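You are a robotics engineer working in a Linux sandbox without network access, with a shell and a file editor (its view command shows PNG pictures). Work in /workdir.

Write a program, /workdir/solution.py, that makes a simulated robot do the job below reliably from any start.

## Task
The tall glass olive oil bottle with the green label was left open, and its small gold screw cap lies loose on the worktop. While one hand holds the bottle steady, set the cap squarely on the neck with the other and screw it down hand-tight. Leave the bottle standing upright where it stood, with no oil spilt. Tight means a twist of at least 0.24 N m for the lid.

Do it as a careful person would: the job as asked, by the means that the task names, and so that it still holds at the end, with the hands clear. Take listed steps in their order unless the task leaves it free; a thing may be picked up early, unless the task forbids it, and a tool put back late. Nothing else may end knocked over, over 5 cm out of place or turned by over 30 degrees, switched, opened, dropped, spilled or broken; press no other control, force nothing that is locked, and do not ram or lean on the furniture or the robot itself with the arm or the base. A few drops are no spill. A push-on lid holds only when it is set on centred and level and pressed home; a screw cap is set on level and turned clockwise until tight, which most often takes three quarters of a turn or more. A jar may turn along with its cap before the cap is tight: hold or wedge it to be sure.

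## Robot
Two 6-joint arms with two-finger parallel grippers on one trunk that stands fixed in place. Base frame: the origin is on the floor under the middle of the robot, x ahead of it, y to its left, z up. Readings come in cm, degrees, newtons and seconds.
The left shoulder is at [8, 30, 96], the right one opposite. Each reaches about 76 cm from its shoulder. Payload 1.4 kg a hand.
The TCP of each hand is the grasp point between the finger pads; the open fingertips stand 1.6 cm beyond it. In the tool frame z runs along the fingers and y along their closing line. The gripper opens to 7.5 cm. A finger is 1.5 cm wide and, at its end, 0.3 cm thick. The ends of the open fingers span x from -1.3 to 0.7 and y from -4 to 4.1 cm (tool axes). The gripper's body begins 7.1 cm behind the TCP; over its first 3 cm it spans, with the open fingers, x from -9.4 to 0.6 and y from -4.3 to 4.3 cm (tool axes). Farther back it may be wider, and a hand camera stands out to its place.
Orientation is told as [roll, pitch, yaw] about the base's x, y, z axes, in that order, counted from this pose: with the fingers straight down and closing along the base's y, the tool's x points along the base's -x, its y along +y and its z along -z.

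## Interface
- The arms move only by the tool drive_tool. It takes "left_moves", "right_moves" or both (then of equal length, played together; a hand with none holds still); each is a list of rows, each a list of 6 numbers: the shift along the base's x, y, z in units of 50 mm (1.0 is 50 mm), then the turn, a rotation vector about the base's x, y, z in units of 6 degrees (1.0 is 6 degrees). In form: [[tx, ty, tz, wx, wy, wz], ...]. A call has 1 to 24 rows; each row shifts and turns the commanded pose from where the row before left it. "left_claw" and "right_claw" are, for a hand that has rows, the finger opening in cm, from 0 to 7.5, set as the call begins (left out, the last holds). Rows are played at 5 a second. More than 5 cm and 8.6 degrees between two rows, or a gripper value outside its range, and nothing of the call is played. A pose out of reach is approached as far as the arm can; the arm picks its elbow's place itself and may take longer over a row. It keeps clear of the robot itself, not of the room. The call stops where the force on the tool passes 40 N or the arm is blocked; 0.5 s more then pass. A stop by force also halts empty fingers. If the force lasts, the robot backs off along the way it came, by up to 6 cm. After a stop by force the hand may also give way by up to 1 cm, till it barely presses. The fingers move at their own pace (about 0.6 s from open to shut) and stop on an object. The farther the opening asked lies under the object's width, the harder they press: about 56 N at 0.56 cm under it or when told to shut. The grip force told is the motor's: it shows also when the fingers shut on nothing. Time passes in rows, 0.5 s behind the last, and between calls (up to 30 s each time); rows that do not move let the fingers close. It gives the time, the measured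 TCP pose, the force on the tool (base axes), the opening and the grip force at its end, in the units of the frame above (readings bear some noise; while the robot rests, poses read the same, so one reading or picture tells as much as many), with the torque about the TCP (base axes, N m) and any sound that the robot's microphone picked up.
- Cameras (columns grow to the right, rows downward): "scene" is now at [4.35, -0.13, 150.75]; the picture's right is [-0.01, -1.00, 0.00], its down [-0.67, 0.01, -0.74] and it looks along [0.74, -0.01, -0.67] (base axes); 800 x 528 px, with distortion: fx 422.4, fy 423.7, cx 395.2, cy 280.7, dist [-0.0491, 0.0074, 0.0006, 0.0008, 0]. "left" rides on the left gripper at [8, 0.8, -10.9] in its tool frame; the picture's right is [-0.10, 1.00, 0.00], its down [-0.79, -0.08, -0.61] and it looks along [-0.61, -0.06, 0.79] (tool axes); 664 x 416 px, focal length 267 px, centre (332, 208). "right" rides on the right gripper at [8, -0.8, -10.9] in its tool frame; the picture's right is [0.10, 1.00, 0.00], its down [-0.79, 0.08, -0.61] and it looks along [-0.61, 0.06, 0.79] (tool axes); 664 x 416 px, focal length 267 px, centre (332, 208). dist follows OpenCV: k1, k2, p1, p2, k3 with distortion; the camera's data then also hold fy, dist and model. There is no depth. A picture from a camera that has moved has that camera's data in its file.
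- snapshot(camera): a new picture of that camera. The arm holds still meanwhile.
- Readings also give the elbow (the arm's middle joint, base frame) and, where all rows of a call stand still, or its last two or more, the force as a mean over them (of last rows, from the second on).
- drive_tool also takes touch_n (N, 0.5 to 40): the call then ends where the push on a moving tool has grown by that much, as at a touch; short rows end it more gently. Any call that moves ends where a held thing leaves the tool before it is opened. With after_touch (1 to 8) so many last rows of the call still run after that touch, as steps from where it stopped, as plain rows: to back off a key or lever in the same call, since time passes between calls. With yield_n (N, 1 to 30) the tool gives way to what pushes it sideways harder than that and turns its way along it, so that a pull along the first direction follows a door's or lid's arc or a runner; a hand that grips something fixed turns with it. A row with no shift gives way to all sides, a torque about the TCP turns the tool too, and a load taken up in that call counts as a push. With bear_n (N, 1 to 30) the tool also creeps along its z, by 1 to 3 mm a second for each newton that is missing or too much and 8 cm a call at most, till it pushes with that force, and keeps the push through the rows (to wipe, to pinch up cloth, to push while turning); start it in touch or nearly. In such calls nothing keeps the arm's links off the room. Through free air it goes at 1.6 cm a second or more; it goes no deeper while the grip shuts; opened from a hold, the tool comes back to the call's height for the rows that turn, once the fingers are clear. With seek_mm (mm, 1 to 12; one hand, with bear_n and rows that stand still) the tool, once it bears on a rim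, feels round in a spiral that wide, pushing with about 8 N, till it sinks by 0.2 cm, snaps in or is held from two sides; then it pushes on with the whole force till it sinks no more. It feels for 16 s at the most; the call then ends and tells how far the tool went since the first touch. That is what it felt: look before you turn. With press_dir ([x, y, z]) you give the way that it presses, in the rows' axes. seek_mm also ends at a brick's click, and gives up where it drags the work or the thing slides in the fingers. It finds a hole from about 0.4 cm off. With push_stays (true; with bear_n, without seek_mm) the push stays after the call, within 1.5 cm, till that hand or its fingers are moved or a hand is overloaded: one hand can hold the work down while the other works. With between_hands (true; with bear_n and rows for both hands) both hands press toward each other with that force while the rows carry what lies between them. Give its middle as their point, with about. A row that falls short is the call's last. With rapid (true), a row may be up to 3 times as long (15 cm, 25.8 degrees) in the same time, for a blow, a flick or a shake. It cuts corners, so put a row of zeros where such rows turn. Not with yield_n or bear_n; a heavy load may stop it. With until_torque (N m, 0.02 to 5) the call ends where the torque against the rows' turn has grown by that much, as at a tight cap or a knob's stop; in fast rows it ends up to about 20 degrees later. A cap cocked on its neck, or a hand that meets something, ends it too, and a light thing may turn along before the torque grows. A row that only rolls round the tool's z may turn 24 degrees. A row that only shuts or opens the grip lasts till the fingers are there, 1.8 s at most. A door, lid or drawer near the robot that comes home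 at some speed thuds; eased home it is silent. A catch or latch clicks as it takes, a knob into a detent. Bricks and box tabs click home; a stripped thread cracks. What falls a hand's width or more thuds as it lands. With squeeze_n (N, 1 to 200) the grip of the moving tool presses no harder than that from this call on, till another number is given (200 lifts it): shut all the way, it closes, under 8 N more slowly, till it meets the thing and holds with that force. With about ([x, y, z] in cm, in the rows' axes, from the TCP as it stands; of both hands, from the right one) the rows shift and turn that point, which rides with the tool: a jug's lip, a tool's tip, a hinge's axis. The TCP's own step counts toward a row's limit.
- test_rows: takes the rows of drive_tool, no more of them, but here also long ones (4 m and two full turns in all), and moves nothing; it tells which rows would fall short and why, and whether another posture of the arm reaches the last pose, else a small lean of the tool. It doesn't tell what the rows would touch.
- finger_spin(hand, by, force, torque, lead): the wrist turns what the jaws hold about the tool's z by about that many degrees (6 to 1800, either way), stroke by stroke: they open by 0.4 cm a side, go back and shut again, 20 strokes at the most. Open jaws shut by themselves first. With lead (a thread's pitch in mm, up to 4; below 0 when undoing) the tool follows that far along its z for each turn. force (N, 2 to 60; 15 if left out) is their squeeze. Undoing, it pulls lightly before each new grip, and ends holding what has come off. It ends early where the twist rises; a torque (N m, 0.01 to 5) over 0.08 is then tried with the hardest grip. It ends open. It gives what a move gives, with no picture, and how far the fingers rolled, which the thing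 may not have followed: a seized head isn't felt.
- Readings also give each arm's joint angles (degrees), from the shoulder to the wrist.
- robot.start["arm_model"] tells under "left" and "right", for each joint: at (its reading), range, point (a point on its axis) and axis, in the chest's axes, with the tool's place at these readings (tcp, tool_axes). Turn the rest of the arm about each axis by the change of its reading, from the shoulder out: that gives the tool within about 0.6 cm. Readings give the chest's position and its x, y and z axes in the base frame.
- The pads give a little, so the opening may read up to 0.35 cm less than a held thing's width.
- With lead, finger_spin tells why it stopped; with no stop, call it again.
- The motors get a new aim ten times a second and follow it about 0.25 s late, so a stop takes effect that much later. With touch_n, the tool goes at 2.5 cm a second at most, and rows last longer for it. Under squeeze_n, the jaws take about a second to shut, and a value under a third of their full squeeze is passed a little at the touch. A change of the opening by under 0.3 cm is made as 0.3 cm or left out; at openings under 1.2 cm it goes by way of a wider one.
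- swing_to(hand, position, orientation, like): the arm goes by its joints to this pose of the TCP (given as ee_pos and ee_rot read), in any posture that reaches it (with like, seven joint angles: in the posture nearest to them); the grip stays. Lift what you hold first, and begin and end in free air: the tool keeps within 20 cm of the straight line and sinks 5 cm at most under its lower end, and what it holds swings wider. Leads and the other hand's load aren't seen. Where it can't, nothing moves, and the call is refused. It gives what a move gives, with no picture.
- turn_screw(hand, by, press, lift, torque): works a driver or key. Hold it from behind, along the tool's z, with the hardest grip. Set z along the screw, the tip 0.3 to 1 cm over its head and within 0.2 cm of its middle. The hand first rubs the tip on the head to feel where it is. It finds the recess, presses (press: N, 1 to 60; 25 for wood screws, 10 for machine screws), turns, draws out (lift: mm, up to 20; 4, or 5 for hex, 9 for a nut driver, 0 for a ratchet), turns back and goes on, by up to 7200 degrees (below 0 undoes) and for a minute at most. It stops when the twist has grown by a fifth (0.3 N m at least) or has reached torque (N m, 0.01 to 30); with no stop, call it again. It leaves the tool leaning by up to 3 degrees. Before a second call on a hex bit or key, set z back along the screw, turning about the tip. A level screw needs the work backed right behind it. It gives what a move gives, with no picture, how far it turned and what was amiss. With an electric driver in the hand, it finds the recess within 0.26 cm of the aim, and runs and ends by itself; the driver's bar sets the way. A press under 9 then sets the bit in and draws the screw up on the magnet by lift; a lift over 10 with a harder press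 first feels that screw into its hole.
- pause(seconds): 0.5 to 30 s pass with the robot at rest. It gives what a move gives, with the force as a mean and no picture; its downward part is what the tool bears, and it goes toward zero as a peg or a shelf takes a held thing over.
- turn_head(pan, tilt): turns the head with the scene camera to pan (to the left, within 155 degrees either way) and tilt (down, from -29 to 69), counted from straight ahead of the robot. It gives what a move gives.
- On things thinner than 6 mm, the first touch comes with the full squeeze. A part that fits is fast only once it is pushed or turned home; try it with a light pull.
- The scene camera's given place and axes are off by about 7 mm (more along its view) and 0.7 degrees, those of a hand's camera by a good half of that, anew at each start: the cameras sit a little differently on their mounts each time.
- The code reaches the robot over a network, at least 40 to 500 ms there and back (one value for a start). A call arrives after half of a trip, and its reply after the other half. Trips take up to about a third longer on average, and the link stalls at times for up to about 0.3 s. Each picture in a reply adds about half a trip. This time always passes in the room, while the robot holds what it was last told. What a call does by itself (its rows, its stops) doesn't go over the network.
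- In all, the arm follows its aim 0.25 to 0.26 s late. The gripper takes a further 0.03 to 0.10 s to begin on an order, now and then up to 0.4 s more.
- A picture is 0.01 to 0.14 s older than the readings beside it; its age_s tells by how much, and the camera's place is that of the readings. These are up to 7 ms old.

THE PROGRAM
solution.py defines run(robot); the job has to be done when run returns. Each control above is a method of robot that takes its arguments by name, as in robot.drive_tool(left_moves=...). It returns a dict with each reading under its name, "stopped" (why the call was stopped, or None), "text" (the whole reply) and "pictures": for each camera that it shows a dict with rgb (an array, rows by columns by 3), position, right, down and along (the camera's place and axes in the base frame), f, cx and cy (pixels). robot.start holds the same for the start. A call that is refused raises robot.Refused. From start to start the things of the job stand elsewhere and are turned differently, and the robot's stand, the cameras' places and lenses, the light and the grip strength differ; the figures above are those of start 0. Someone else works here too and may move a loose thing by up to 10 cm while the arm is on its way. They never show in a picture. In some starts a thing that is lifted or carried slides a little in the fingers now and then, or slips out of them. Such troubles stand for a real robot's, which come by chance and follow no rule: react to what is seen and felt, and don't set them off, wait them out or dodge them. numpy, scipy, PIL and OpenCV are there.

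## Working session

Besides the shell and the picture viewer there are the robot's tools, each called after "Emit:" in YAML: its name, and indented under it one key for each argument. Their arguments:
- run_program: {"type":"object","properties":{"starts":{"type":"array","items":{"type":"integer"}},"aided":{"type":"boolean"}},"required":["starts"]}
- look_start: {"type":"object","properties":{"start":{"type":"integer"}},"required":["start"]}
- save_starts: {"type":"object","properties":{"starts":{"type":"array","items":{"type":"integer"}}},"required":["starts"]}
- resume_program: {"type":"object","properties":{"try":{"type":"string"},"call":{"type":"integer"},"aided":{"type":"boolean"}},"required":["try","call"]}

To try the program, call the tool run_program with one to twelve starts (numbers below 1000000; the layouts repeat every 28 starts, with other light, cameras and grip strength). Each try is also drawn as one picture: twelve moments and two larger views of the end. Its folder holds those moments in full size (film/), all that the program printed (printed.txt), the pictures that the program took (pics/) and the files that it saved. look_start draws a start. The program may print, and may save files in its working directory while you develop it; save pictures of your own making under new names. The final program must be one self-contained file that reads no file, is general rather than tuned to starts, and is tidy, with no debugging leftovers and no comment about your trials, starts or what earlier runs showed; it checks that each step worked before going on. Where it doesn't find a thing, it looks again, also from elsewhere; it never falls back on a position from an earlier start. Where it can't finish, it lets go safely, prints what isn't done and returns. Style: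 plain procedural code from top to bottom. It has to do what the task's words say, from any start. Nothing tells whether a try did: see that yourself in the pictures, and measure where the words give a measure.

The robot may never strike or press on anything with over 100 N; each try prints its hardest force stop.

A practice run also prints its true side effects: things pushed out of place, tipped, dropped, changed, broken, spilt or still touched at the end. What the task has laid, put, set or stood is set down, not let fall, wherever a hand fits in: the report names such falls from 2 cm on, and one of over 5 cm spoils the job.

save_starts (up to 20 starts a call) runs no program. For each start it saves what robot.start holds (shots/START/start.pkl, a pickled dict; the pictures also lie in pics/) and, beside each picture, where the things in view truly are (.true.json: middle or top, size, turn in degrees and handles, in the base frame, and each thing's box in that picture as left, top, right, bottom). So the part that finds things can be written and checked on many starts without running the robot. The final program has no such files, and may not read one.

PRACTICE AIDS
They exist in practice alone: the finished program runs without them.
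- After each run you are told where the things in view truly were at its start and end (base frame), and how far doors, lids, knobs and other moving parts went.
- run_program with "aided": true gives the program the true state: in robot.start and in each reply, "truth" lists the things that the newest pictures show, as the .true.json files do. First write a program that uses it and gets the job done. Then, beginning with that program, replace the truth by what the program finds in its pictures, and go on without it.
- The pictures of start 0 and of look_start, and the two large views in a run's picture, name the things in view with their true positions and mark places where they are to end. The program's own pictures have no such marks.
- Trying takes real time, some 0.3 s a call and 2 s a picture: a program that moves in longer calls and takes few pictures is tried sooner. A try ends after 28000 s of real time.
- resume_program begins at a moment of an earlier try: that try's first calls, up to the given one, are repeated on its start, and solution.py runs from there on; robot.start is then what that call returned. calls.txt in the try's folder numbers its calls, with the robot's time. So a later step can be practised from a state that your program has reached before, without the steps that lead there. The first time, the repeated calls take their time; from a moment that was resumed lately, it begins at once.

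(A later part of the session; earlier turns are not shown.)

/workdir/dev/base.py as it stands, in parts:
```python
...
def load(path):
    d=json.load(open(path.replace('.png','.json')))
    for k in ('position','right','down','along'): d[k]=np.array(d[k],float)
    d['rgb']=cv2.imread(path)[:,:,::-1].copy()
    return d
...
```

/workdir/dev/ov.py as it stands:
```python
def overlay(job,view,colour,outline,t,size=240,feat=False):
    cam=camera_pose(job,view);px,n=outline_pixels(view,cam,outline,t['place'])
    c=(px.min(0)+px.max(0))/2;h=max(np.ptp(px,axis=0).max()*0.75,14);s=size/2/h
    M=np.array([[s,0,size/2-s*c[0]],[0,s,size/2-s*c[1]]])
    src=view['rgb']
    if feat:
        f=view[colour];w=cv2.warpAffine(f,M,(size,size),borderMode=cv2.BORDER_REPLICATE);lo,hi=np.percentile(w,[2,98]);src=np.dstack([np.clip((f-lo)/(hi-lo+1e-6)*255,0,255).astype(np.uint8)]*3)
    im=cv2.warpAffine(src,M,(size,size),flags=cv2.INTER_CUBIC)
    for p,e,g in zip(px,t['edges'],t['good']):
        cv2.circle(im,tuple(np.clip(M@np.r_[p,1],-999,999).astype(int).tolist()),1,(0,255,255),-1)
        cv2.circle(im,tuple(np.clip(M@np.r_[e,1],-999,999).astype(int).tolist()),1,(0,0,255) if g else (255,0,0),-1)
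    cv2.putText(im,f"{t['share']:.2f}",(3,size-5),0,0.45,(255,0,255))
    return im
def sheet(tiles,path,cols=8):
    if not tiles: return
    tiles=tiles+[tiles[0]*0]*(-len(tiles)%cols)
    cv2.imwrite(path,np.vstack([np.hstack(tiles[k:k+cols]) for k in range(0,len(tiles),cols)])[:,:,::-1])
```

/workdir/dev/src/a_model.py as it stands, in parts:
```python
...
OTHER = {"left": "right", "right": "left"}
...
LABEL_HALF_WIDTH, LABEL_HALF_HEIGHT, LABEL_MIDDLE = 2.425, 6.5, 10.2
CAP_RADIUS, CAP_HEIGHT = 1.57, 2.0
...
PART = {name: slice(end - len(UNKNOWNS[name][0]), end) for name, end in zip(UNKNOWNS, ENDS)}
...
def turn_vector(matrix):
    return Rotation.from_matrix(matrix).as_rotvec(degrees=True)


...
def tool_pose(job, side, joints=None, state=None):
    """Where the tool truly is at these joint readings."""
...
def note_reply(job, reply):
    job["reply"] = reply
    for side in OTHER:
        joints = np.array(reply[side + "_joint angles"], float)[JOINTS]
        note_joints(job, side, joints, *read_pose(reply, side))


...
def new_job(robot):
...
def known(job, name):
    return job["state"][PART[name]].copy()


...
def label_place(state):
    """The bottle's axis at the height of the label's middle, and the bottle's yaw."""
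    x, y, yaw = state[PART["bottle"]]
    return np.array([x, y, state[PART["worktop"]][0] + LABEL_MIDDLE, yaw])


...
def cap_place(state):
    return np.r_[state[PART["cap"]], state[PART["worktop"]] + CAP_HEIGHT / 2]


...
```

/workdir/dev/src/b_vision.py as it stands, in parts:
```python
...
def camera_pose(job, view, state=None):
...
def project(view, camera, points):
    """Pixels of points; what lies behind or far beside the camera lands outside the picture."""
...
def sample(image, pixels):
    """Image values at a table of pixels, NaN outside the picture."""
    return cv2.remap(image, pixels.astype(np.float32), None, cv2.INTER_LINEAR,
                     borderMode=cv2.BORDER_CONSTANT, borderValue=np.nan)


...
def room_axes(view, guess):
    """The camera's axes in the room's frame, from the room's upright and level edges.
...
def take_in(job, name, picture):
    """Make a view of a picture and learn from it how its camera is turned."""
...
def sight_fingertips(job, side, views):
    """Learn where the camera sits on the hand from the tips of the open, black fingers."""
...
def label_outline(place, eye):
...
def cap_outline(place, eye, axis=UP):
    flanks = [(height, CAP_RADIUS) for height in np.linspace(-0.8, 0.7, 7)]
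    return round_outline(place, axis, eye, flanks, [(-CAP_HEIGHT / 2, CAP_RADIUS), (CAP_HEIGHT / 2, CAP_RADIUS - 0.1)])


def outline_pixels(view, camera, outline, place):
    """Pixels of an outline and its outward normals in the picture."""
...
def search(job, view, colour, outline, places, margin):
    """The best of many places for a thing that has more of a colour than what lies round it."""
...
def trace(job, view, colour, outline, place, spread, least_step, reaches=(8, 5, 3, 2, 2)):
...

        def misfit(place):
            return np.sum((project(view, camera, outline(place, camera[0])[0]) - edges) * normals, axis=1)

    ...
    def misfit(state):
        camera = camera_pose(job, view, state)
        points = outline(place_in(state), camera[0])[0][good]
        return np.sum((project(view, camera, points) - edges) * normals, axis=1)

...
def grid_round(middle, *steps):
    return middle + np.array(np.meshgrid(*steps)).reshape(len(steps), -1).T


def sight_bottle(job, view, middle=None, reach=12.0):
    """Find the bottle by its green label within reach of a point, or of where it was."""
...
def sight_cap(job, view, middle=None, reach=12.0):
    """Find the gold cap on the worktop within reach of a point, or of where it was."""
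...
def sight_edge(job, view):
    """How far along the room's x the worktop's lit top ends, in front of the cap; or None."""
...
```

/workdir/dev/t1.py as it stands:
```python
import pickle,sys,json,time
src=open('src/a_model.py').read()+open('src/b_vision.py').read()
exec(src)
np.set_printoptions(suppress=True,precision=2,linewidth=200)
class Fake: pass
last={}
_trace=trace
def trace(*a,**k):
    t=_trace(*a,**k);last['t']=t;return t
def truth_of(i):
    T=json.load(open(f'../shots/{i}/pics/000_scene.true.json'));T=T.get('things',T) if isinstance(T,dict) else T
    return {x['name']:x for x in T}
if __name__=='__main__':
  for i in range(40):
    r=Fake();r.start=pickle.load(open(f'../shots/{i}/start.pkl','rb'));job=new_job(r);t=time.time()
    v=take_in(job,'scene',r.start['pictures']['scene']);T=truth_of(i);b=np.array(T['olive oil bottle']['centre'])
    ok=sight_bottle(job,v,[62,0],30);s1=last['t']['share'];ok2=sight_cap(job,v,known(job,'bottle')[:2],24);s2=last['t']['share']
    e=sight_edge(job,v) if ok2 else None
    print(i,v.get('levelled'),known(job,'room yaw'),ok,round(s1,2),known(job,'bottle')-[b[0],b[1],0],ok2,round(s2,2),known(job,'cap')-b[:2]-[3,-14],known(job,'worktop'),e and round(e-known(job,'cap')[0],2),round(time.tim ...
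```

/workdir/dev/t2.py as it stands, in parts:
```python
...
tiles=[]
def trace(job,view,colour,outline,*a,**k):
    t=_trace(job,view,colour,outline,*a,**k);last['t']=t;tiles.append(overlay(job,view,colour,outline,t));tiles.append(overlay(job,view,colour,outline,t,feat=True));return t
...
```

View /tmp/a.png

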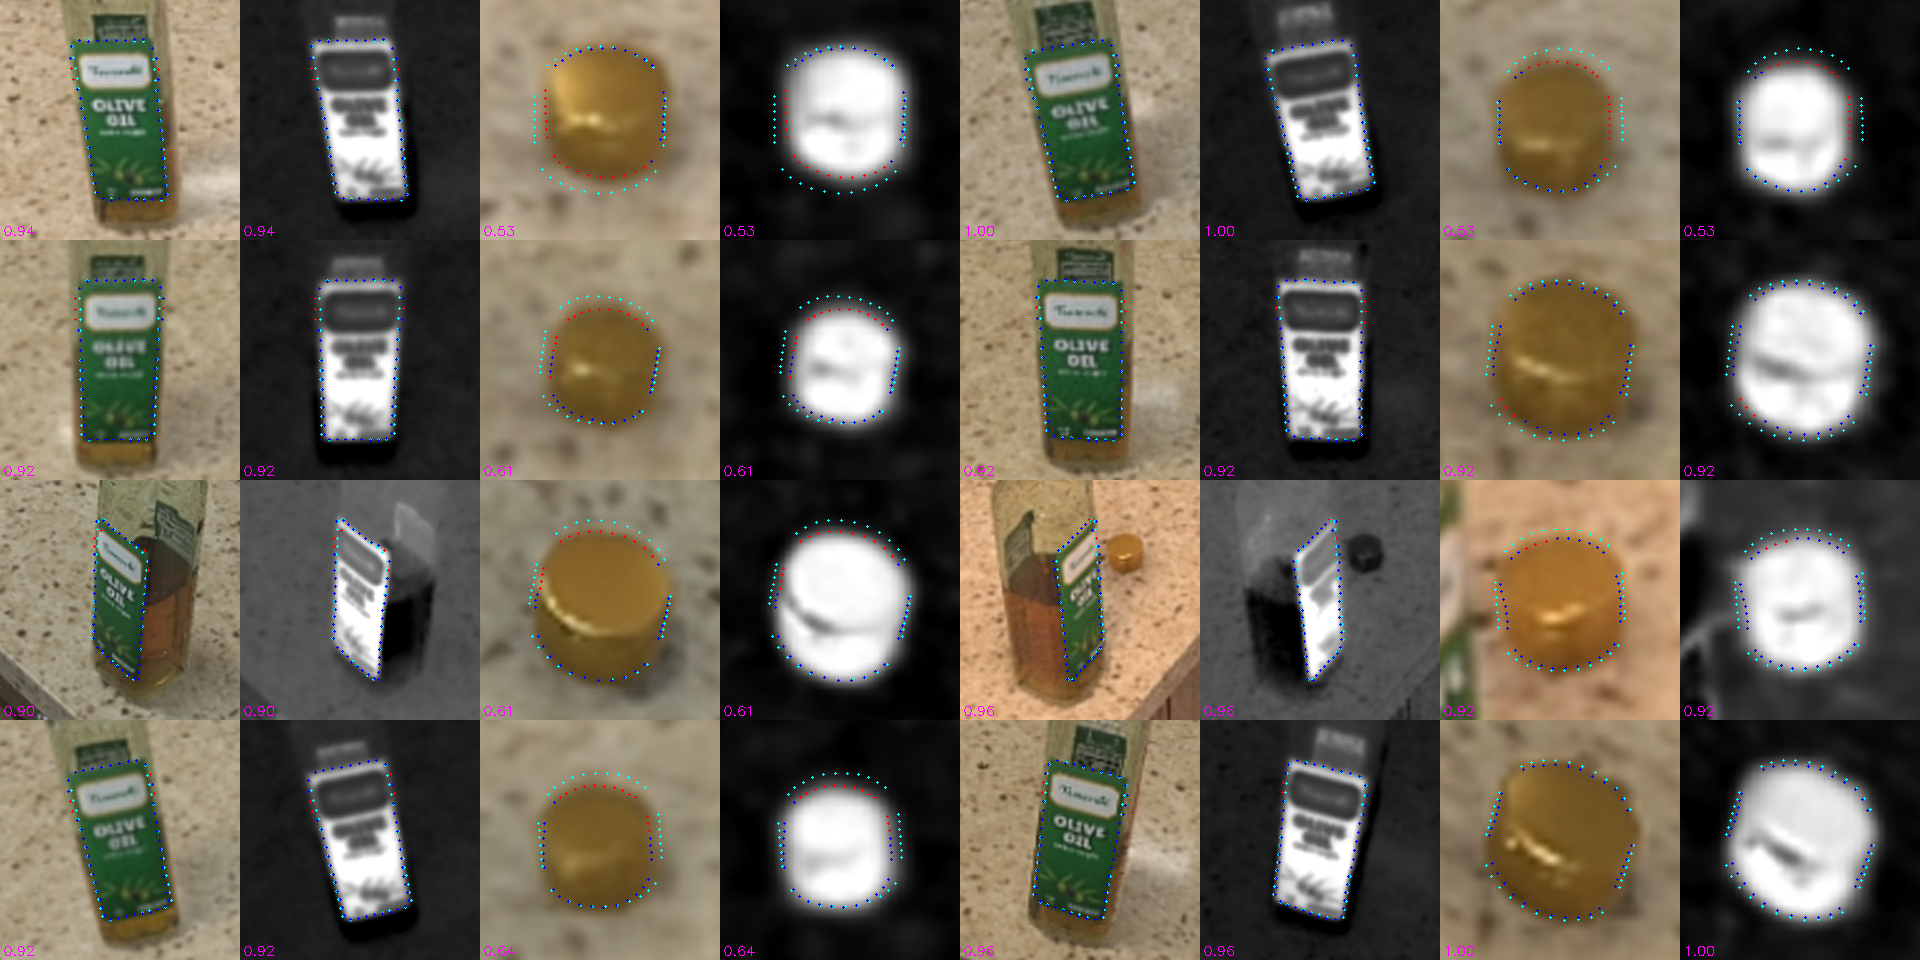

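```bash
cd /workdir/dev; python3 - <<'E'
s=open('src/b_vision.py').read()
old=s[s.index("def trace("):s.index("        def misfit(place):")]
new='''def profiles(image, pixels, normals, offsets):
    """Image values across an outline, smoothed along it."""
    along = normals[:, ::-1] * [1, -1]
    return sum(sample(image, (pixels + shift * along)[:, None] + offsets[:, None] * normals[:, None])
               for shift in (-1, 0, 1)) / 3


def half_way(view, pixels, normals):
    """How far outward of the pixels the colour is half way between inside and outside."""
    offsets = np.linspace(-2.5, 2.5, 21)
    colours = profiles(view["rgb"].astype(np.float32), pixels, normals, offsets)
    change = np.diff(colours, axis=1)
    rise = np.nan_to_num(np.sum(change * change.sum(axis=1, keepdims=True), axis=2))
    peak = np.maximum(rise - 0.4 * rise.max(axis=1, keepdims=True), 0)
    return peak @ (offsets[1:] - 0.125) / (peak.sum(axis=1) + 1e-9)


def trace(job, view, colour, outline, place, spread, least_step, reaches=(8, 5, 3, 2, 2)):
    """Fit an outline to where a colour ends. Returns the place and the edge points that agree."""
    camera, guess = camera_pose(job, view), np.array(place, float)
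    for reach in reaches:
        pixels, normals = outline_pixels(view, camera, outline, place)
        offsets = np.arange(-reach - 1.5, reach + 1.6, 0.25)
        values = profiles(view[colour], pixels, normals, offsets)
        visible = np.isfinite(values).all(axis=1)
        steps, offsets = np.nan_to_num(values[:, :-12] - values[:, 12:]), offsets[6:-6]
        best = (steps * (1 - 0.3 * (offsets / reach) ** 2)).argmax(axis=1)
        strong = visible & (steps[np.arange(len(best)), best] > least_step)
        edges = pixels + offsets[best, None] * normals
        edges = edges + half_way(view, edges, normals)[:, None] * normals

'''
s=s.replace(old,new)
open('src/b_vision.py','w').write(s)
E
python3 t1.py | awk '{print}' | cut -c1-120 | head -24; python3 t2.py
cat > t3.py <<'E'
exec(open('t1.py').read().split("if __name__")[0]);exec(open('ov.py').read())
tiles=[]
def trace(job,view,colour,outline,*a,**k):
    t=_trace(job,view,colour,outline,*a,**k);last['t']=t;tiles.append(overlay(job,view,colour,outline,t));return t
def resid(job,v,outline,place):
    t=last['t'];px,n=outline_pixels(v,camera_pose(job,v),outline,place);e=np.sum((t['edges']-px)*n,1);return e[t['good']].mean()
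for st in map(int,sys.argv[1:]):
    L=pickle.load(open(f'../runs/005_start{st}/log.pkl','rb'));r=Fake();r.start=L[0]['r'];job=new_job(r)
    T=truth_of(st);b=np.array(T['olive oil bottle']['centre'])
    v=take_in(job,'scene',r.start['pictures']['scene']);sight_bottle(job,v,[62,0],30);sight_cap(job,v,known(job,'bottle')[:2],24)
    views={s:[take_in(job,s,r.start['pictures'][s])] for s in OTHER}
    for e in L[1:]:
        if e['kind']=='move': note_reply(job,e['r']);tag=e['tag'];continue
        s=e['cam'];v=take_in(job,s,e['p']);out=[tag,s[0],v.get('levelled')]
        if tag in('up','fw'):
            views[s].append(v)
            if tag=='fw': out+=['tips',sight_fingertips(job,s,views[s]),known(job,s+' camera shift')]
        if tag in('up','fw','l','near'):
            p0=label_place(job['state']);ok=sight_bottle(job,v);out+=['B',ok,round(last['t']['share'],2),last['t']['place']-p0,round(resid(job,v,label_outline,label_place(job['state'])),2)]
        if tag in('up','fw','near','over','dn'):
            p0=cap_place(job['state']);ok=sight_cap(job,v);ed=sight_edge(job,v);out+=['C',ok,round(last['t']['share'],2),last['t']['place']-p0,round(resid(job,v,cap_outline,cap_place(job['state'])),2),ed and round(ed-known(job,'cap')[0],2)]
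        if tag in ('close','lift','p') and 'lid' in e['T']:
            p,R=tool_pose(job,s);out+=[R.T@(e['T']['lid']['centre']-p)]
        print(*out)
    print(st,'bottle',known(job,'bottle')-[b[0],b[1],0],'cap',known(job,'cap')-b[:2]-[3,-14],known(job,'worktop'),known(job,'room yaw'))
sheet(tiles,'/tmp/b.png')
E
python3 t3.py 11 2
```

```text
0 True [0.1] True 0.92 [-0.7   0.19  4.23] True 1.0 [0.19 0.5 ] [90.94] -10.31 0.8
1 True [0.46] True 0.79 [-0.61 -0.23  2.72] True 1.0 [-0.75  0.16] [91.22] -10.25 0.7
2 True [0.2] True 0.9 [-0.08  0.53 10.19] True 0.97 [0.2  0.27] [91.22] -10.51 0.8
3 True [-0.27] True 0.83 [-0.43  0.27  6.27] True 1.0 [0.77 0.14] [90.74] -10.36 0.8
4 True [0.85] True 0.9 [0.7  1.42 1.25] True 1.0 [1.22 0.96] [91.03] -10.23 0.7
5 True [0.15] True 0.88 [ 0.28 -0.3   0.98] True 1.0 [ 1.19 -0.25] [90.99] -10.42 0.7
6 True [-0.5] True 0.69 [-3.4   0.2   4.88] True 0.97 [-1.62  0.06] [91.] -9.88 0.7
7 True [0.08] True 0.77 [0.33 0.01 2.27] True 0.89 [0.51 0.17] [91.05] -15.32 0.7
8 True [0.06] True 0.98 [-0.77  0.38 10.25] True 1.0 [-0.56 -0.17] [91.16] -10.2 0.7
9 True [0.11] True 0.81 [-1.72 -0.02  9.96] True 1.0 [-0.88 -0.31] [91.] -10.13 0.7
10 True [-0.61] True 0.81 [-0.94 -0.32 -3.61] True 1.0 [ 0.01 -0.5 ] [91.] -10.3 0.7
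11 True [0.31] True 0.88 [-0.21  0.11 11.04] True 1.0 [0.69 0.33] [90.98] -10.35 0.6
12 True [-0.14] True 0.98 [-0.18  0.51  9.3 ] True 1.0 [-0.28  0.07] [91.22] -10.29 0.7
13 True [-0.84] True 0.96 [-1.05 -0.95  8.4 ] True 1.0 [-0.75 -1.17] [91.03] -10.23 0.7
14 True [0.14] True 0.9 [-0.6  -0.06  9.4 ] True 0.97 [0.11 0.03] [90.96] -10.11 0.7
15 True [0.48] True 0.96 [-0.46  0.7  11.7 ] True 1.0 [-0.09  0.23] [91.1] -10.33 0.7
16 True [-0.74] True 0.85 [-1.57 -0.95  7.65] True 1.0 [-0.45 -1.2 ] [90.86] -10.31 0.7
17 True [-0.15] True 0.77 [ 0.43 -0.56  1.63] True 1.0 [ 0.68 -0.28] [91.24] -10.16 0.7
18 True [0.11] True 0.77 [-0.99  0.37  3.81] True 1.0 [-0.02  0.23] [90.86] -10.43 0.7
19 True [0.56] True 0.83 [0.55 0.12 0.21] True 1.0 [0.7  0.27] [91.32] -10.44 0.7
20 True [0.37] True 0.62 [ 0.49 -0.44  1.97] True 1.0 [ 1.31 -0.34] [91.12] -10.46 0.7
21 True [0.21] True 0.92 [ 0.2   0.14 -0.57] True 0.94 [ 0.41 -0.26] [91.06] -10.3 0.7
22 True [-0.35] True 0.81 [-0.55 -0.61  2.36] True 1.0 [-0.06 -0.42] [91.13] -10.21 0.7
23 True [-0.12] True 0.77 [-0.97  0.08  1.94] True 1.0 [-1.02 -0.16] [91.32] -10.38 0.7
up l True B False 0.06 [-8.    6.55  0.68 -2.97] 6.14 C True 0.97 [-1.08 -0.09 -0.36] -0.12 -10.37
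up r True B True 0.92 [ -1.3   -1.12  -0.13 -11.04] -0.12 C False 0.03 [ -5.38 -10.18  -0.35] -47.59 -10.37
fw l True tips True [-0.28 -0.04  0.3 ] B True 0.94 [-0.26  2.03 -0.03 -1.36] 0.32 C True 1.0 [ 0.73 -1.4  -0.37] -0.12 -10.27
fw r True tips False [ 0.07  0.54 -0.01] B True 0.96 [-0.47 -0.28 -0.16 -0.05] 0.09 C True 0.97 [ 0.27  1.99 -0.24] -0.35 -10.4
near r True B False 0.58 [ 4.38  9.25 -1.07 -2.86] -3.6 C True 0.67 [ 2.12  0.55 -1.01] -0.23 None
over r True C False 0.92 [-2.08 -0.79  0.78] -2.49 None
dn r True C False 0.94 [-0.    0.05  0.72] -1.32 -8.68
close r True [ 1.72 -0.63 -0.18]
lift r True [ 1.63 -0.57 -0.16]
p r True [ 1.26 -0.46 -0.24]
p r True [ 1.36 -0.32 -0.35]
p r True [ 1.51 -0.31 -0.46]
p r True [ 1.3  -0.47 -0.49]
p r True [ 1.25  0.15 -0.47]
p r True [ 1.28  0.28 -0.69]
p r True [ 1.14  0.18 -0.46]
p r True [ 1.15 -0.24 -0.51]
p r True [ 1.04  0.09 -0.79]
p r True [ 1.22  0.23 -0.78]
p r True [ 0.99  0.06 -0.74]
p r True [ 0.96  0.09 -0.94]
p r True [ 1.14  0.02 -0.73]
l l True B True 0.85 [-0.03  0.29 -0.2   0.21] 0.06
l l True B True 0.96 [-0.05 -0.4  -0.43 -1.19] 0.19
l l True B False 0.49 [-0.14  0.73  0.32  2.42] 2.61
l l True B False 0.0 [-13.2 -13.2  -2.6   0. ] nan
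l l True B False 0.0 [-13.2 -13.2  -2.6   0. ] nan
l l True B False 0.0 [-13.2 -13.2  -2.6   0. ] nan
l l True B False 0.0 [-13.2 -13.2  -2.6   0. ] nan
l l True B False 0.0 [-13.2 -13.2  -2.6   0. ] nan
11 bottle [-1.2   0.32 -0.34] cap [-0.4   1.13] [90.44] [-0.06]
up l True B False 0.27 [-2.8   1.97  0.87 -9.31] 2.56 C True 1.0 [-0.09 -0.1  -0.4 ] -0.12 -10.42
up r True B True 0.95 [ 2.43  1.78 -0.63 -6.69] -0.39 C True 0.89 [2.36 1.52 0.09] 0.17 -10.74
fw l True tips True [-0.04 -0.26  0.53] B True 0.9 [-0.14  0.28  0.1  -4.42] 0.52 C True 1.0 [ 0.71 -1.2  -0.2 ] -0.31 -10.04
fw r True tips True [ 0.16 -0.24  0.59] B False 1.0 [-0.93 -3.79  1.57 -3.46] 0.07 C True 0.94 [ 0.14 -1.79  1.09] 0.81 None
near r True B True 0.79 [1.75 1.38 1.36 1.45] -0.08 C False 0.92 [-0.2  -0.37  0.79] -0.66 -9.47
over r True C False 0.44 [4.85 3.88 0.68] -19.13 None
dn r False C False 0.47 [7.56 5.89 0.65] -10.91 None
close r True [ 2.66  0.31 -2.05]
lift r True [ 2.32  0.49 -1.81]
p r True [ 2.03  0.38 -1.65]
p r True [ 1.67  0.34 -2.28]
p r True [ 1.3   0.23 -2.65]
p r True [ 1.37  0.81 -2.03]
p r True [ 1.52 -0.07 -2.38]
p r True [ 1.62  0.18 -2.21]
p r True [ 1.54  0.64 -2.01]
p r True [ 1.4   0.68 -1.88]
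p r True [ 1.52  0.76 -1.56]
p r True [ 1.77  0.43 -1.58]
p r True [ 1.21  0.99 -1.63]
p r True [ 1.76  0.32 -1.55]
p r True [ 1.07  0.55 -2.06]
l l True B True 0.88 [-0.68  1.55 -0.24 -1.01] -0.04
l l True B False 0.35 [ 1.26 -0.62 -0.52  1.11] -1.06
l l True B False 0.24 [ 8.16 -4.63  1.3   3.01] -6.41
l l True B False 0.0 [-13.2 -13.2  -2.6   0. ] nan
l l True B False 0.0 [-13.2 -13.2  -2.6   0. ] nan
l l True B False 0.0 [-13.2 -13.2  -2.6   0. ] nan
l l True B False 0.0 [-13.2 -13.2  -2.6   0. ] nan
l l True B False 0.0 [-13.2 -13.2  -2.6   0. ] nan
2 bottle [0.3  1.38 0.52] cap [1.3  0.48] [91.] [0.91]/workdir/dev/t3.py:6: RuntimeWarning: Mean of empty slice.
  t=last['t'];px,n=outline_pixels(v,camera_pose(job,v),outline,place);e=np.sum((t['edges']-px)*n,1);return e[t['good']].mean()
numpy/_core/_methods.py:144: RuntimeWarning: invalid value encountered in scalar divide
  ret = ret.dtype.type(ret / rcount)
```

View /tmp/b.png

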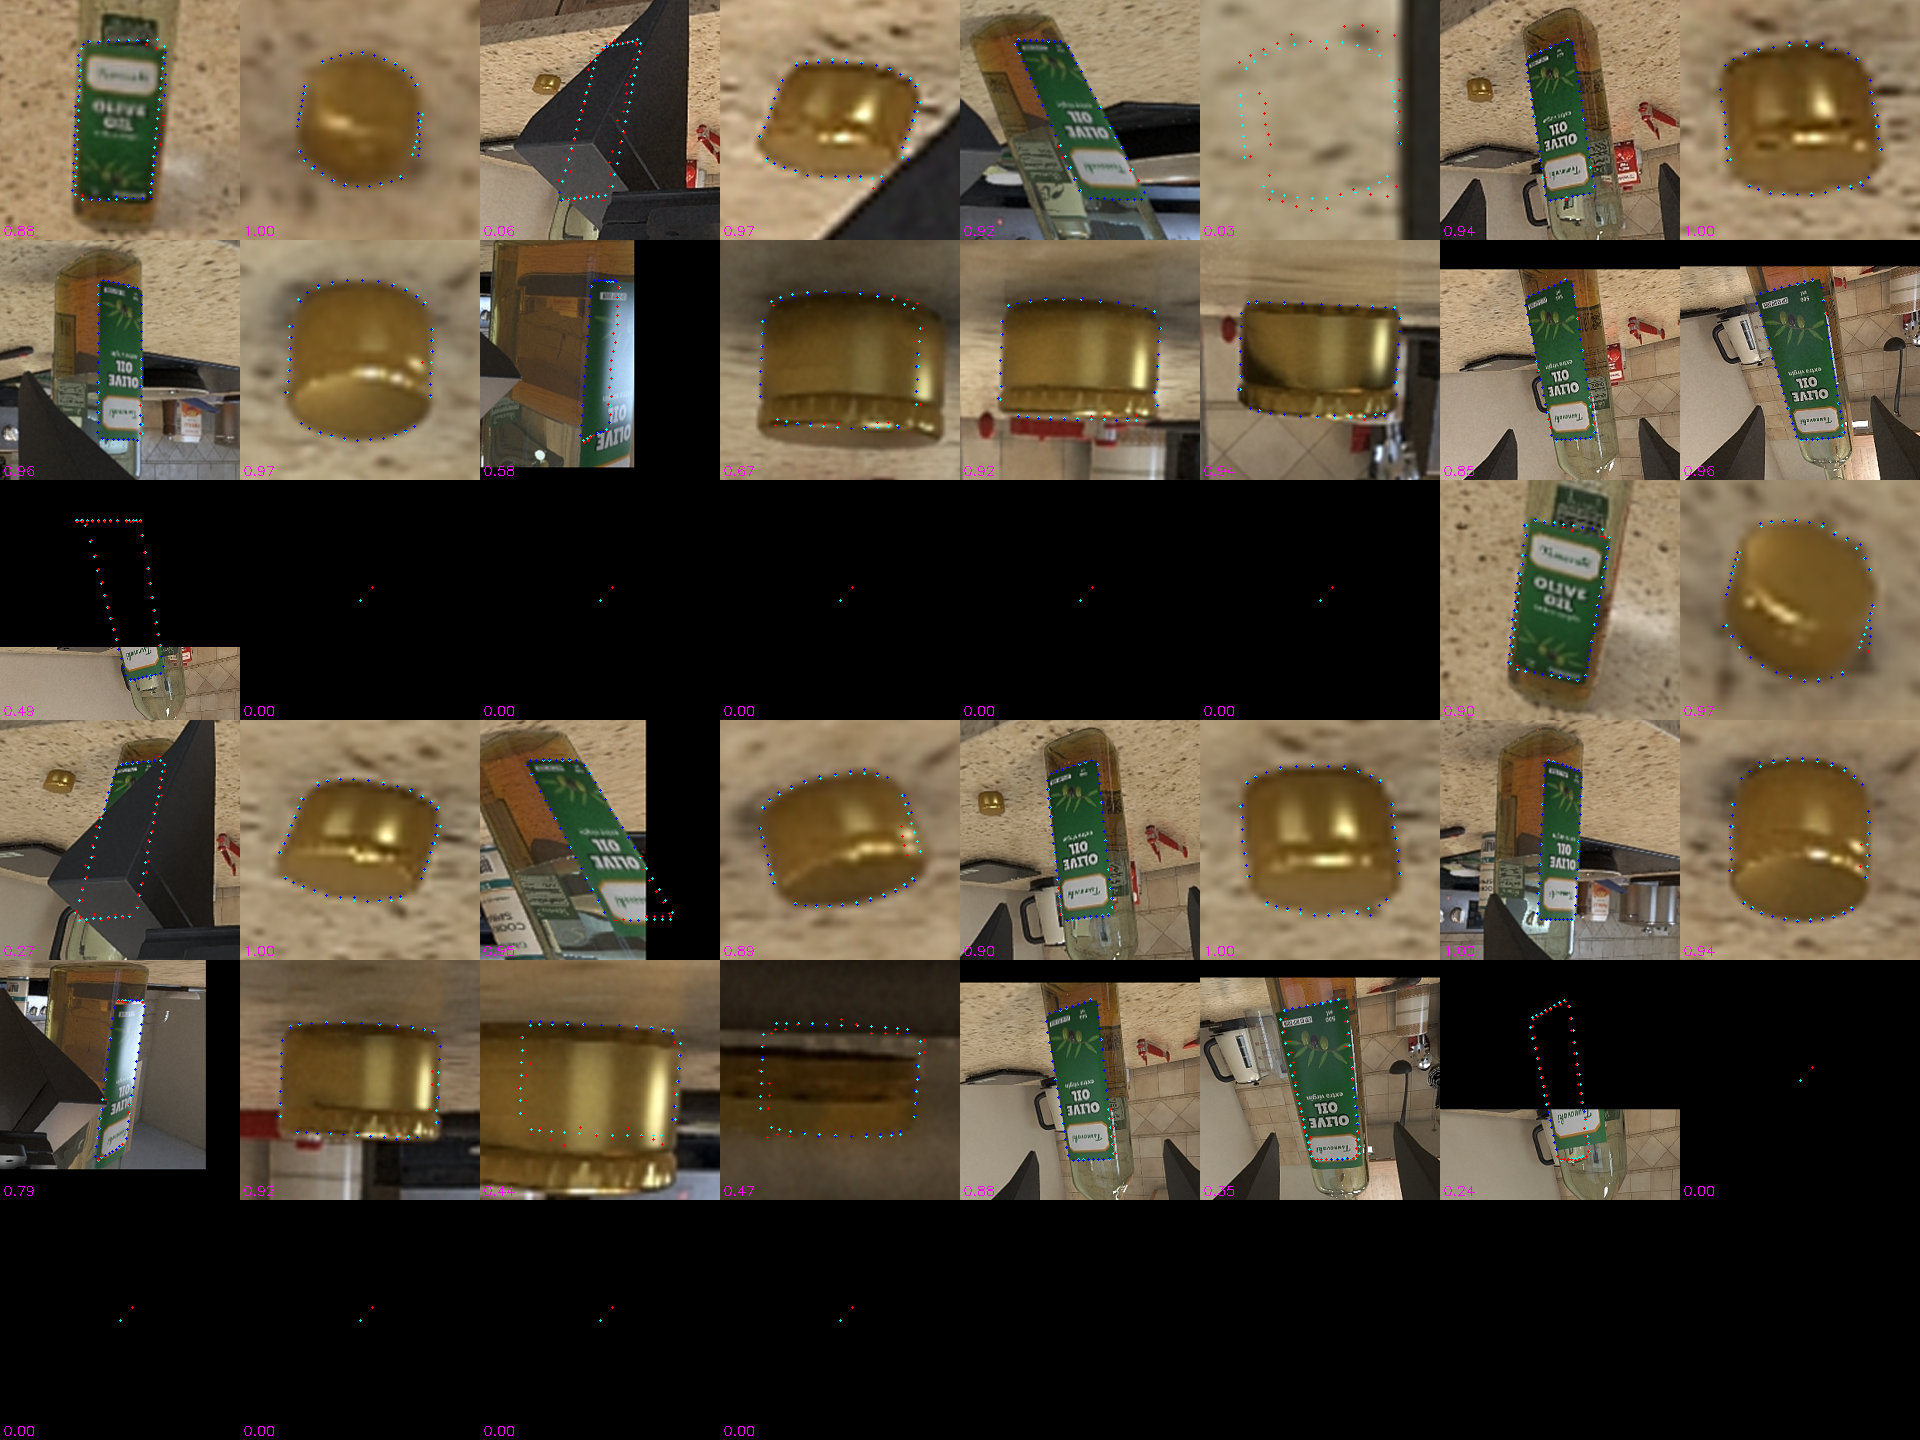

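```bash
cd /workdir/dev; cat > t4.py <<'E'
exec(open('t1.py').read().split("if __name__")[0]);exec(open('ov.py').read())
tiles=[]
def wide(job,v,colour,outline,place,m,sp):
    for span,step in ((4,0.5),(0.6,0.15)):
        s=np.arange(-span,span+.01,step);place=search(job,v,colour,outline,grid_round(place,s,s,s,*([[0]] if len(place)==4 else [])),m+step/2)
    t=_trace(job,v,colour,outline,place,sp,0.1,(5,3,2,2));tiles.append(overlay(job,v,colour,outline,t));return t
for st in map(int,sys.argv[1:]):
    L=pickle.load(open(f'../runs/005_start{st}/log.pkl','rb'));r=Fake();r.start=L[0]['r'];job=new_job(r)
    T=truth_of(st);b=np.array(T['olive oil bottle']['centre'])
    job['covariance'][PART['room yaw'],PART['room yaw']]=1e-6
    views=[]
    for e in L[1:]:
        if e['kind']=='move': note_reply(job,e['r']);tag=e['tag'];continue
        s=e['cam'];v=take_in(job,s,e['p']);out=[tag,s[0],v.get('levelled')]
        seen=room_axes(v,camera_pose(job,v)[1]);pos=camera_pose(job,v)[0];read=e['p']['position']
        out+=['model-read',pos-read,turn_vector(camera_pose(job,v)[1]@seen[0].T)]
        v2=dict(v,name='scene',pose=(pos,seen[0]))
        if tag in('up','fw','near') or tag=='l' and read[2]<105:
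            p0=np.array([b[0],b[1],101.2,0]);t=wide(job,v2,'green',label_outline,p0,0.2,[3,3,3,30])
            if t['share']>0.7: out+=['B',round(t['share'],2),p0-t['place']]
        if tag in('up','fw','near','over'):
            p0=np.array([b[0]+3,b[1]-14,92]);t=wide(job,v2,'gold',cap_outline,p0,0.2,[2,2,2])
            if t['share']>0.7: out+=['C',round(t['share'],2),p0-t['place']]
        if tag in ('close','lift','p') and 'lid' in e['T']:
            p,R=tool_pose(job,s);out+=[R.T@(e['T']['lid']['centre']-p)]
        if tag!='p': print(*out)
sheet(tiles,'/tmp/b.png')
E
python3 t4.py 11 2 0 17
```

```text
up l True model-read [-0.12  0.9  -0.33] [ 0.   -0.    0.01] C 0.94 [-0.22  0.84  0.83]
up r True model-read [-0.03  0.62 -0.31] [0.01 0.   0.02] B 0.92 [1.16 1.31 0.24 0.5 ]
fw l True model-read [ 0.19  1.24 -0.67] [-0.05  0.13  0.09] B 0.96 [ 1.64 -1.01  0.6   0.88] C 1.0 [0.1  0.26 0.94]
fw r True model-read [-0.26  0.36 -0.44] [ 0.02  0.04 -0.02] B 0.98 [0.74 1.23 0.47 0.37] C 0.97 [-0.67 -0.18  0.8 ]
near r True model-read [-0.32  0.15 -0.66] [ 0.04 -0.04 -0.38]
over r True model-read [-0.27  0.24 -0.38] [-0.5   0.46  0.04] C 0.92 [-0.15  0.39  0.14]
dn r True model-read [-0.38  0.51 -0.32] [-0.17 -0.07  2.72]
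close r True model-read [-0.34  0.48 -0.25] [-0.51  0.53 -6.25] [ 1.14  0.18 -0.91]
lift r True model-read [-0.35  0.39 -0.39] [ 0.74 -0.44 -2.27] [ 1.13  0.14 -0.96]
l l True model-read [ 0.05  1.34 -0.82] [-0.01  0.05  0.09] B 0.83 [ 1.51 -1.18  0.89 -0.02]
l l True model-read [-0.23  1.67 -0.83] [-0.02  0.08 -0.04] B 0.96 [ 1.6  -0.82  1.15  1.05]
l l True model-read [ 0.18  1.33 -0.96] [-0.    0.01  0.12]
l l True model-read [ 0.29  1.21 -1.12] [-0.   -0.23  0.19]
l l True model-read [ 0.4   1.17 -1.33] [ 0.01 -0.12  0.02]
l l True model-read [ 0.03  1.26 -1.24] [-0.02  0.04  0.01]
l l True model-read [ 0.8   0.88 -1.42] [-0.09 -0.15  0.17]
l l True model-read [ 0.4   1.16 -1.41] [ 0.01 -0.04 -0.01]
up l True model-read [-0.18  0.47 -0.35] [-0.  0.  0.] C 1.0 [-0.57  0.56  0.56]
up r True model-read [0.62 0.76 0.01] [-0.22  0.26 -0.19] B 0.97 [-0.18  1.04 -1.07  0.36] C 0.89 [-2.77 -1.66 -0.12]
fw l True model-read [-0.14  0.72 -0.68] [-0.03  0.02  0.06] B 0.92 [ 1.59 -1.13  0.21  0.98] C 1.0 [-0.17  0.1   0.6 ]
fw r True model-read [0.45 0.74 0.68] [ 0.03  0.04 -0.07] B 1.0 [-0.54  1.26 -0.74  0.57] C 0.94 [-1.91 -0.35 -0.42]
near r True model-read [0.72 0.65 0.78] [ 0.03 -0.   -0.18] B 0.84 [-0.97  2.02  0.14  0.68] C 0.92 [-1.8  -0.15 -0.67]
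over r True model-read [0.75 0.86 1.37] [-0.54  0.37  2.27] C 0.92 [-1.86  0.06 -1.52]
dn r False model-read [0.78 0.87 1.41] [ 1.31  4.03 -7.23]
close r False model-read [0.79 0.87 1.41] [-0.01 -2.69 -7.38] [ 2.79  0.46 -2.51]
lift r True model-read [0.63 0.63 0.91] [ 0.64 -0.29 -2.08] [ 2.26  0.74 -2.46]
l l True model-read [-0.31  0.79 -0.88] [0.   0.03 0.06] B 0.88 [ 1.62 -1.21  0.63  0.27]
l l True model-read [-0.44  1.1  -0.86] [-0.04  0.14  0.01] B 0.98 [ 1.94 -1.02  0.81 -0.18]
l l True model-read [-0.14  0.79 -1.04] [-0.03 -0.03  0.17]
l l True model-read [-0.02  0.73 -1.15] [-0.01 -0.15  0.12]
l l True model-read [ 0.05  0.73 -1.27] [-0.03 -0.    0.1 ]
l l True model-read [-0.12  0.79 -1.16] [ 0.    0.06 -0.03]
l l True model-read [ 0.27  0.62 -1.21] [-0.1  -0.04  0.17]
l l True model-read [ 0.06  0.78 -1.22] [ 0. -0.  0.]
up l True model-read [-0.4  -0.91 -0.38] [ 0.01 -0.   -0.  ]
up r True model-read [ 0.11  0.17 -0.23] [-0.01  0.01 -0.  ] B 0.83 [ 0.31  1.19  0.6  -0.19]
fw l True model-read [-0.68 -0.09 -1.1 ] [-0.09  0.03 -0.07] B 0.98 [ 2.22 -0.33  0.5   1.93] C 0.97 [0.16 0.75 1.02]
fw r True model-read [ 0.11 -0.03 -0.19] [ 0.01  0.06 -0.07] B 0.98 [-0.2   0.65  0.13  0.53] C 0.97 [-1.72 -0.97  0.58]
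near r True model-read [ 0.29 -0.36 -0.24] [ 0.16  0.11 -0.03] B 0.92 [-0.58  1.24  0.48  0.  ] C 1.0 [-1.39 -0.34  0.19]
over r True model-read [ 0.17 -0.37 -0.33] [-0.02 -0.07 -0.15] C 0.83 [-3.91 -1.38  0.8 ]
dn r True model-read [ 0.13 -0.46 -0.43] [ 0.11 -0.14  0.16]
close r True model-read [ 0.12 -0.48 -0.45] [ 0.08 -0.05 -0.01] [-2.47  0.76  4.47]
lift r True model-read [ 0.26 -0.39 -0.39] [ 0.06 -0.01 -0.95] [4.17 0.63 8.23]
l l True model-read [-0.89 -0.02 -1.4 ] [-0.03  0.    0.33] B 0.96 [ 2.44 -0.19  0.87  1.43]
l l True model-read [-0.67  0.4  -1.6 ] [-0.14  0.09  0.19] B 0.92 [2.66 0.02 1.16 0.2 ]
l l True model-read [-0.63  0.03 -1.67] [0.05 0.07 0.08]
l l True model-read [-0.37  0.01 -1.85] [-0.03 -0.09  0.1 ]
l l True model-read [-0.17  0.03 -2.09] [-0.03 -0.04  0.15]
l l True model-read [ 0.33  0.05 -1.94] [-0.08  0.15  0.05]
l l True model-read [-0.54  0.18 -2.21] [-0.1  -0.25  0.39]
l l True model-read [-0.25  0.03 -2.24] [-0.01 -0.06  0.06]
up l True model-read [-0.36  0.47 -0.41] [-0.01 -0.    0.  ] B 0.83 [ 0.87 -1.49  1.16 -0.44] C 1.0 [-1.85  1.37  2.11]
up r True model-read [-0.69 -0.18 -0.5 ] [-0.   -0.01 -0.  ] B 0.96 [1.58 1.11 0.86 0.17]
fw l True model-read [-0.19  0.92 -1.  ] [-0.04  0.05 -0.01] B 0.9 [ 0.51 -0.6   0.66 -0.22] C 0.97 [-1.35  1.12  1.15]
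fw r True model-read [-0.94 -0.62 -1.47] [0.08 0.08 0.12] B 0.9 [1.35 0.81 0.81 0.24] C 1.0 [ 0.09 -0.48  0.98]
near r True model-read [-1.11 -0.93 -2.09] [ 0.14 -0.07  0.49] C 0.94 [0.46 0.03 1.44]
over r False model-read [-1.27 -0.99 -2.22] [ 0.87  2.46 -9.22]
dn r True model-read [-1.27 -1.14 -1.99] [0.07 0.28 0.54]
close r True model-read [-1.24 -1.3  -2.02] [ 0.35  0.07 -1.73] [-0.35 -0.14 -1.23]
lift r True model-read [-1.03 -1.15 -1.81] [-0.05  0.34 -1.71] [ 2.14 -0.21  0.58]
l l True model-read [-0.35  1.08 -1.3 ] [-0.02  0.06  0.13] B 0.88 [ 0.61 -0.65  0.58 -0.25]
l l True model-read [-0.44  1.39 -1.35] [-0.01  0.13 -0.01] B 0.98 [ 0.87 -0.81  0.31  0.29]
l l True model-read [-0.22  0.95 -1.6 ] [-0.02 -0.16  0.24]
l l True model-read [ 0.04  0.84 -1.72] [-0.03 -0.05  0.09]
l l True model-read [ 0.17  0.76 -1.88] [ 0.01 -0.03  0.08]
l l True model-read [ 0.06  0.88 -1.8 ] [-0.04  0.13 -0.05]
l l True model-read [ 0.39  0.63 -1.99] [-0.12 -0.12  0.25]
l l True model-read [ 0.16  0.83 -1.98] [ 0.01 -0.   -0.03]
```

```bash
cd /workdir/dev; cat > t5.py <<'E'
exec(open('t1.py').read().split("if __name__")[0]);exec(open('ov.py').read())
from scipy.optimize import least_squares
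G=globals();out=[]
for i in range(40):
    r=Fake();r.start=pickle.load(open(f'../shots/{i}/start.pkl','rb'));job=new_job(r);job['covariance'][PART['room yaw'],PART['room yaw']]=1e-6
    G.update(LABEL_HALF_WIDTH=2.425,LABEL_HALF_HEIGHT=6.5,CAP_RADIUS=1.57,CAP_HEIGHT=2.0)
    v=take_in(job,'scene',r.start['pictures']['scene']);T=truth_of(i);b=np.array(T['olive oil bottle']['centre']);cam=camera_pose(job,v)
    sight_bottle(job,v,[62,0],30);tb=last['t'];sight_cap(job,v,known(job,'bottle')[:2],24);tc=last['t']
    def f(x):
        G.update(LABEL_HALF_WIDTH=x[0],LABEL_HALF_HEIGHT=x[1],CAP_RADIUS=x[3],CAP_HEIGHT=x[4])
        a=np.sum((project(v,cam,label_outline(np.r_[b[:2],x[2],0],cam[0])[0])+x[5:7]-tb['edges'])*tb['normals'],1)[tb['good']]
        c=np.sum((project(v,cam,cap_outline(np.r_[b[:2]+[3,-14],92],cam[0])[0])+x[5:7]+x[7:9]-tc['edges'])*tc['normals'],1)[tc['good']]
        return np.r_[a,c,x[7:9]*1]
    x=least_squares(f,[2.4,6.5,101.2,1.5,2,0,0,0,0],loss='soft_l1').x
    if 'head pan, tilt' in r.start: out.append(x)
out=np.array(out);print(np.median(out,0),out.std(0))
print(truth_of(0)['lid'],truth_of(0)['olive oil bottle'])
E
python3 t5.py; python3 - <<'E'
import cv2,numpy as np
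t=[]
for f,c in (('005_start11/pics/026_right',(340,185)),('005_start11/pics/021_right',(340,185)),('005_start11/pics/011_right',(331,148)),('004_start9/pics/056_right',(335,175)),('004_start9/pics/062_right',(335,175)),('005_start11/pics/063_left',(300,100))):
    im=cv2.imread(f'/workdir/runs/{f}.png');t.append(cv2.resize(im[c[1]-55:c[1]+55,c[0]-55:c[0]+55],None,fx=5.8,fy=5.8,interpolation=cv2.INTER_CUBIC)[::-1,::-1])
cv2.imwrite('/tmp/a.png',np.vstack([np.hstack(t[:3]),np.hstack(t[3:])]))
E
```

```text
[  2.64   6.73 101.03   1.56   1.92   0.3   -0.23  -0.03   0.01] [0.04 0.11 0.1  0.03 0.06 2.15 2.62 0.91 0.07]
{'name': 'lid', 'centre': [70.0, -4.0, 92.0], 'size': [3.3, 3.3, 2.0], 'yaw': -90.0, 'tilt': 0, 'foot_top_z': [91.0, 93.0], 'box': [402, 270, 417, 286]} {'name': 'olive oil bottle', 'centre': [67.0, 10.0, 105.4], 'size': [6.2, 6.2, 28.8], 'yaw': -90.0, 'tilt': 0, 'foot_top_z': [91.0, 119.8], 'box': [313, 159, 357, 302]}
```

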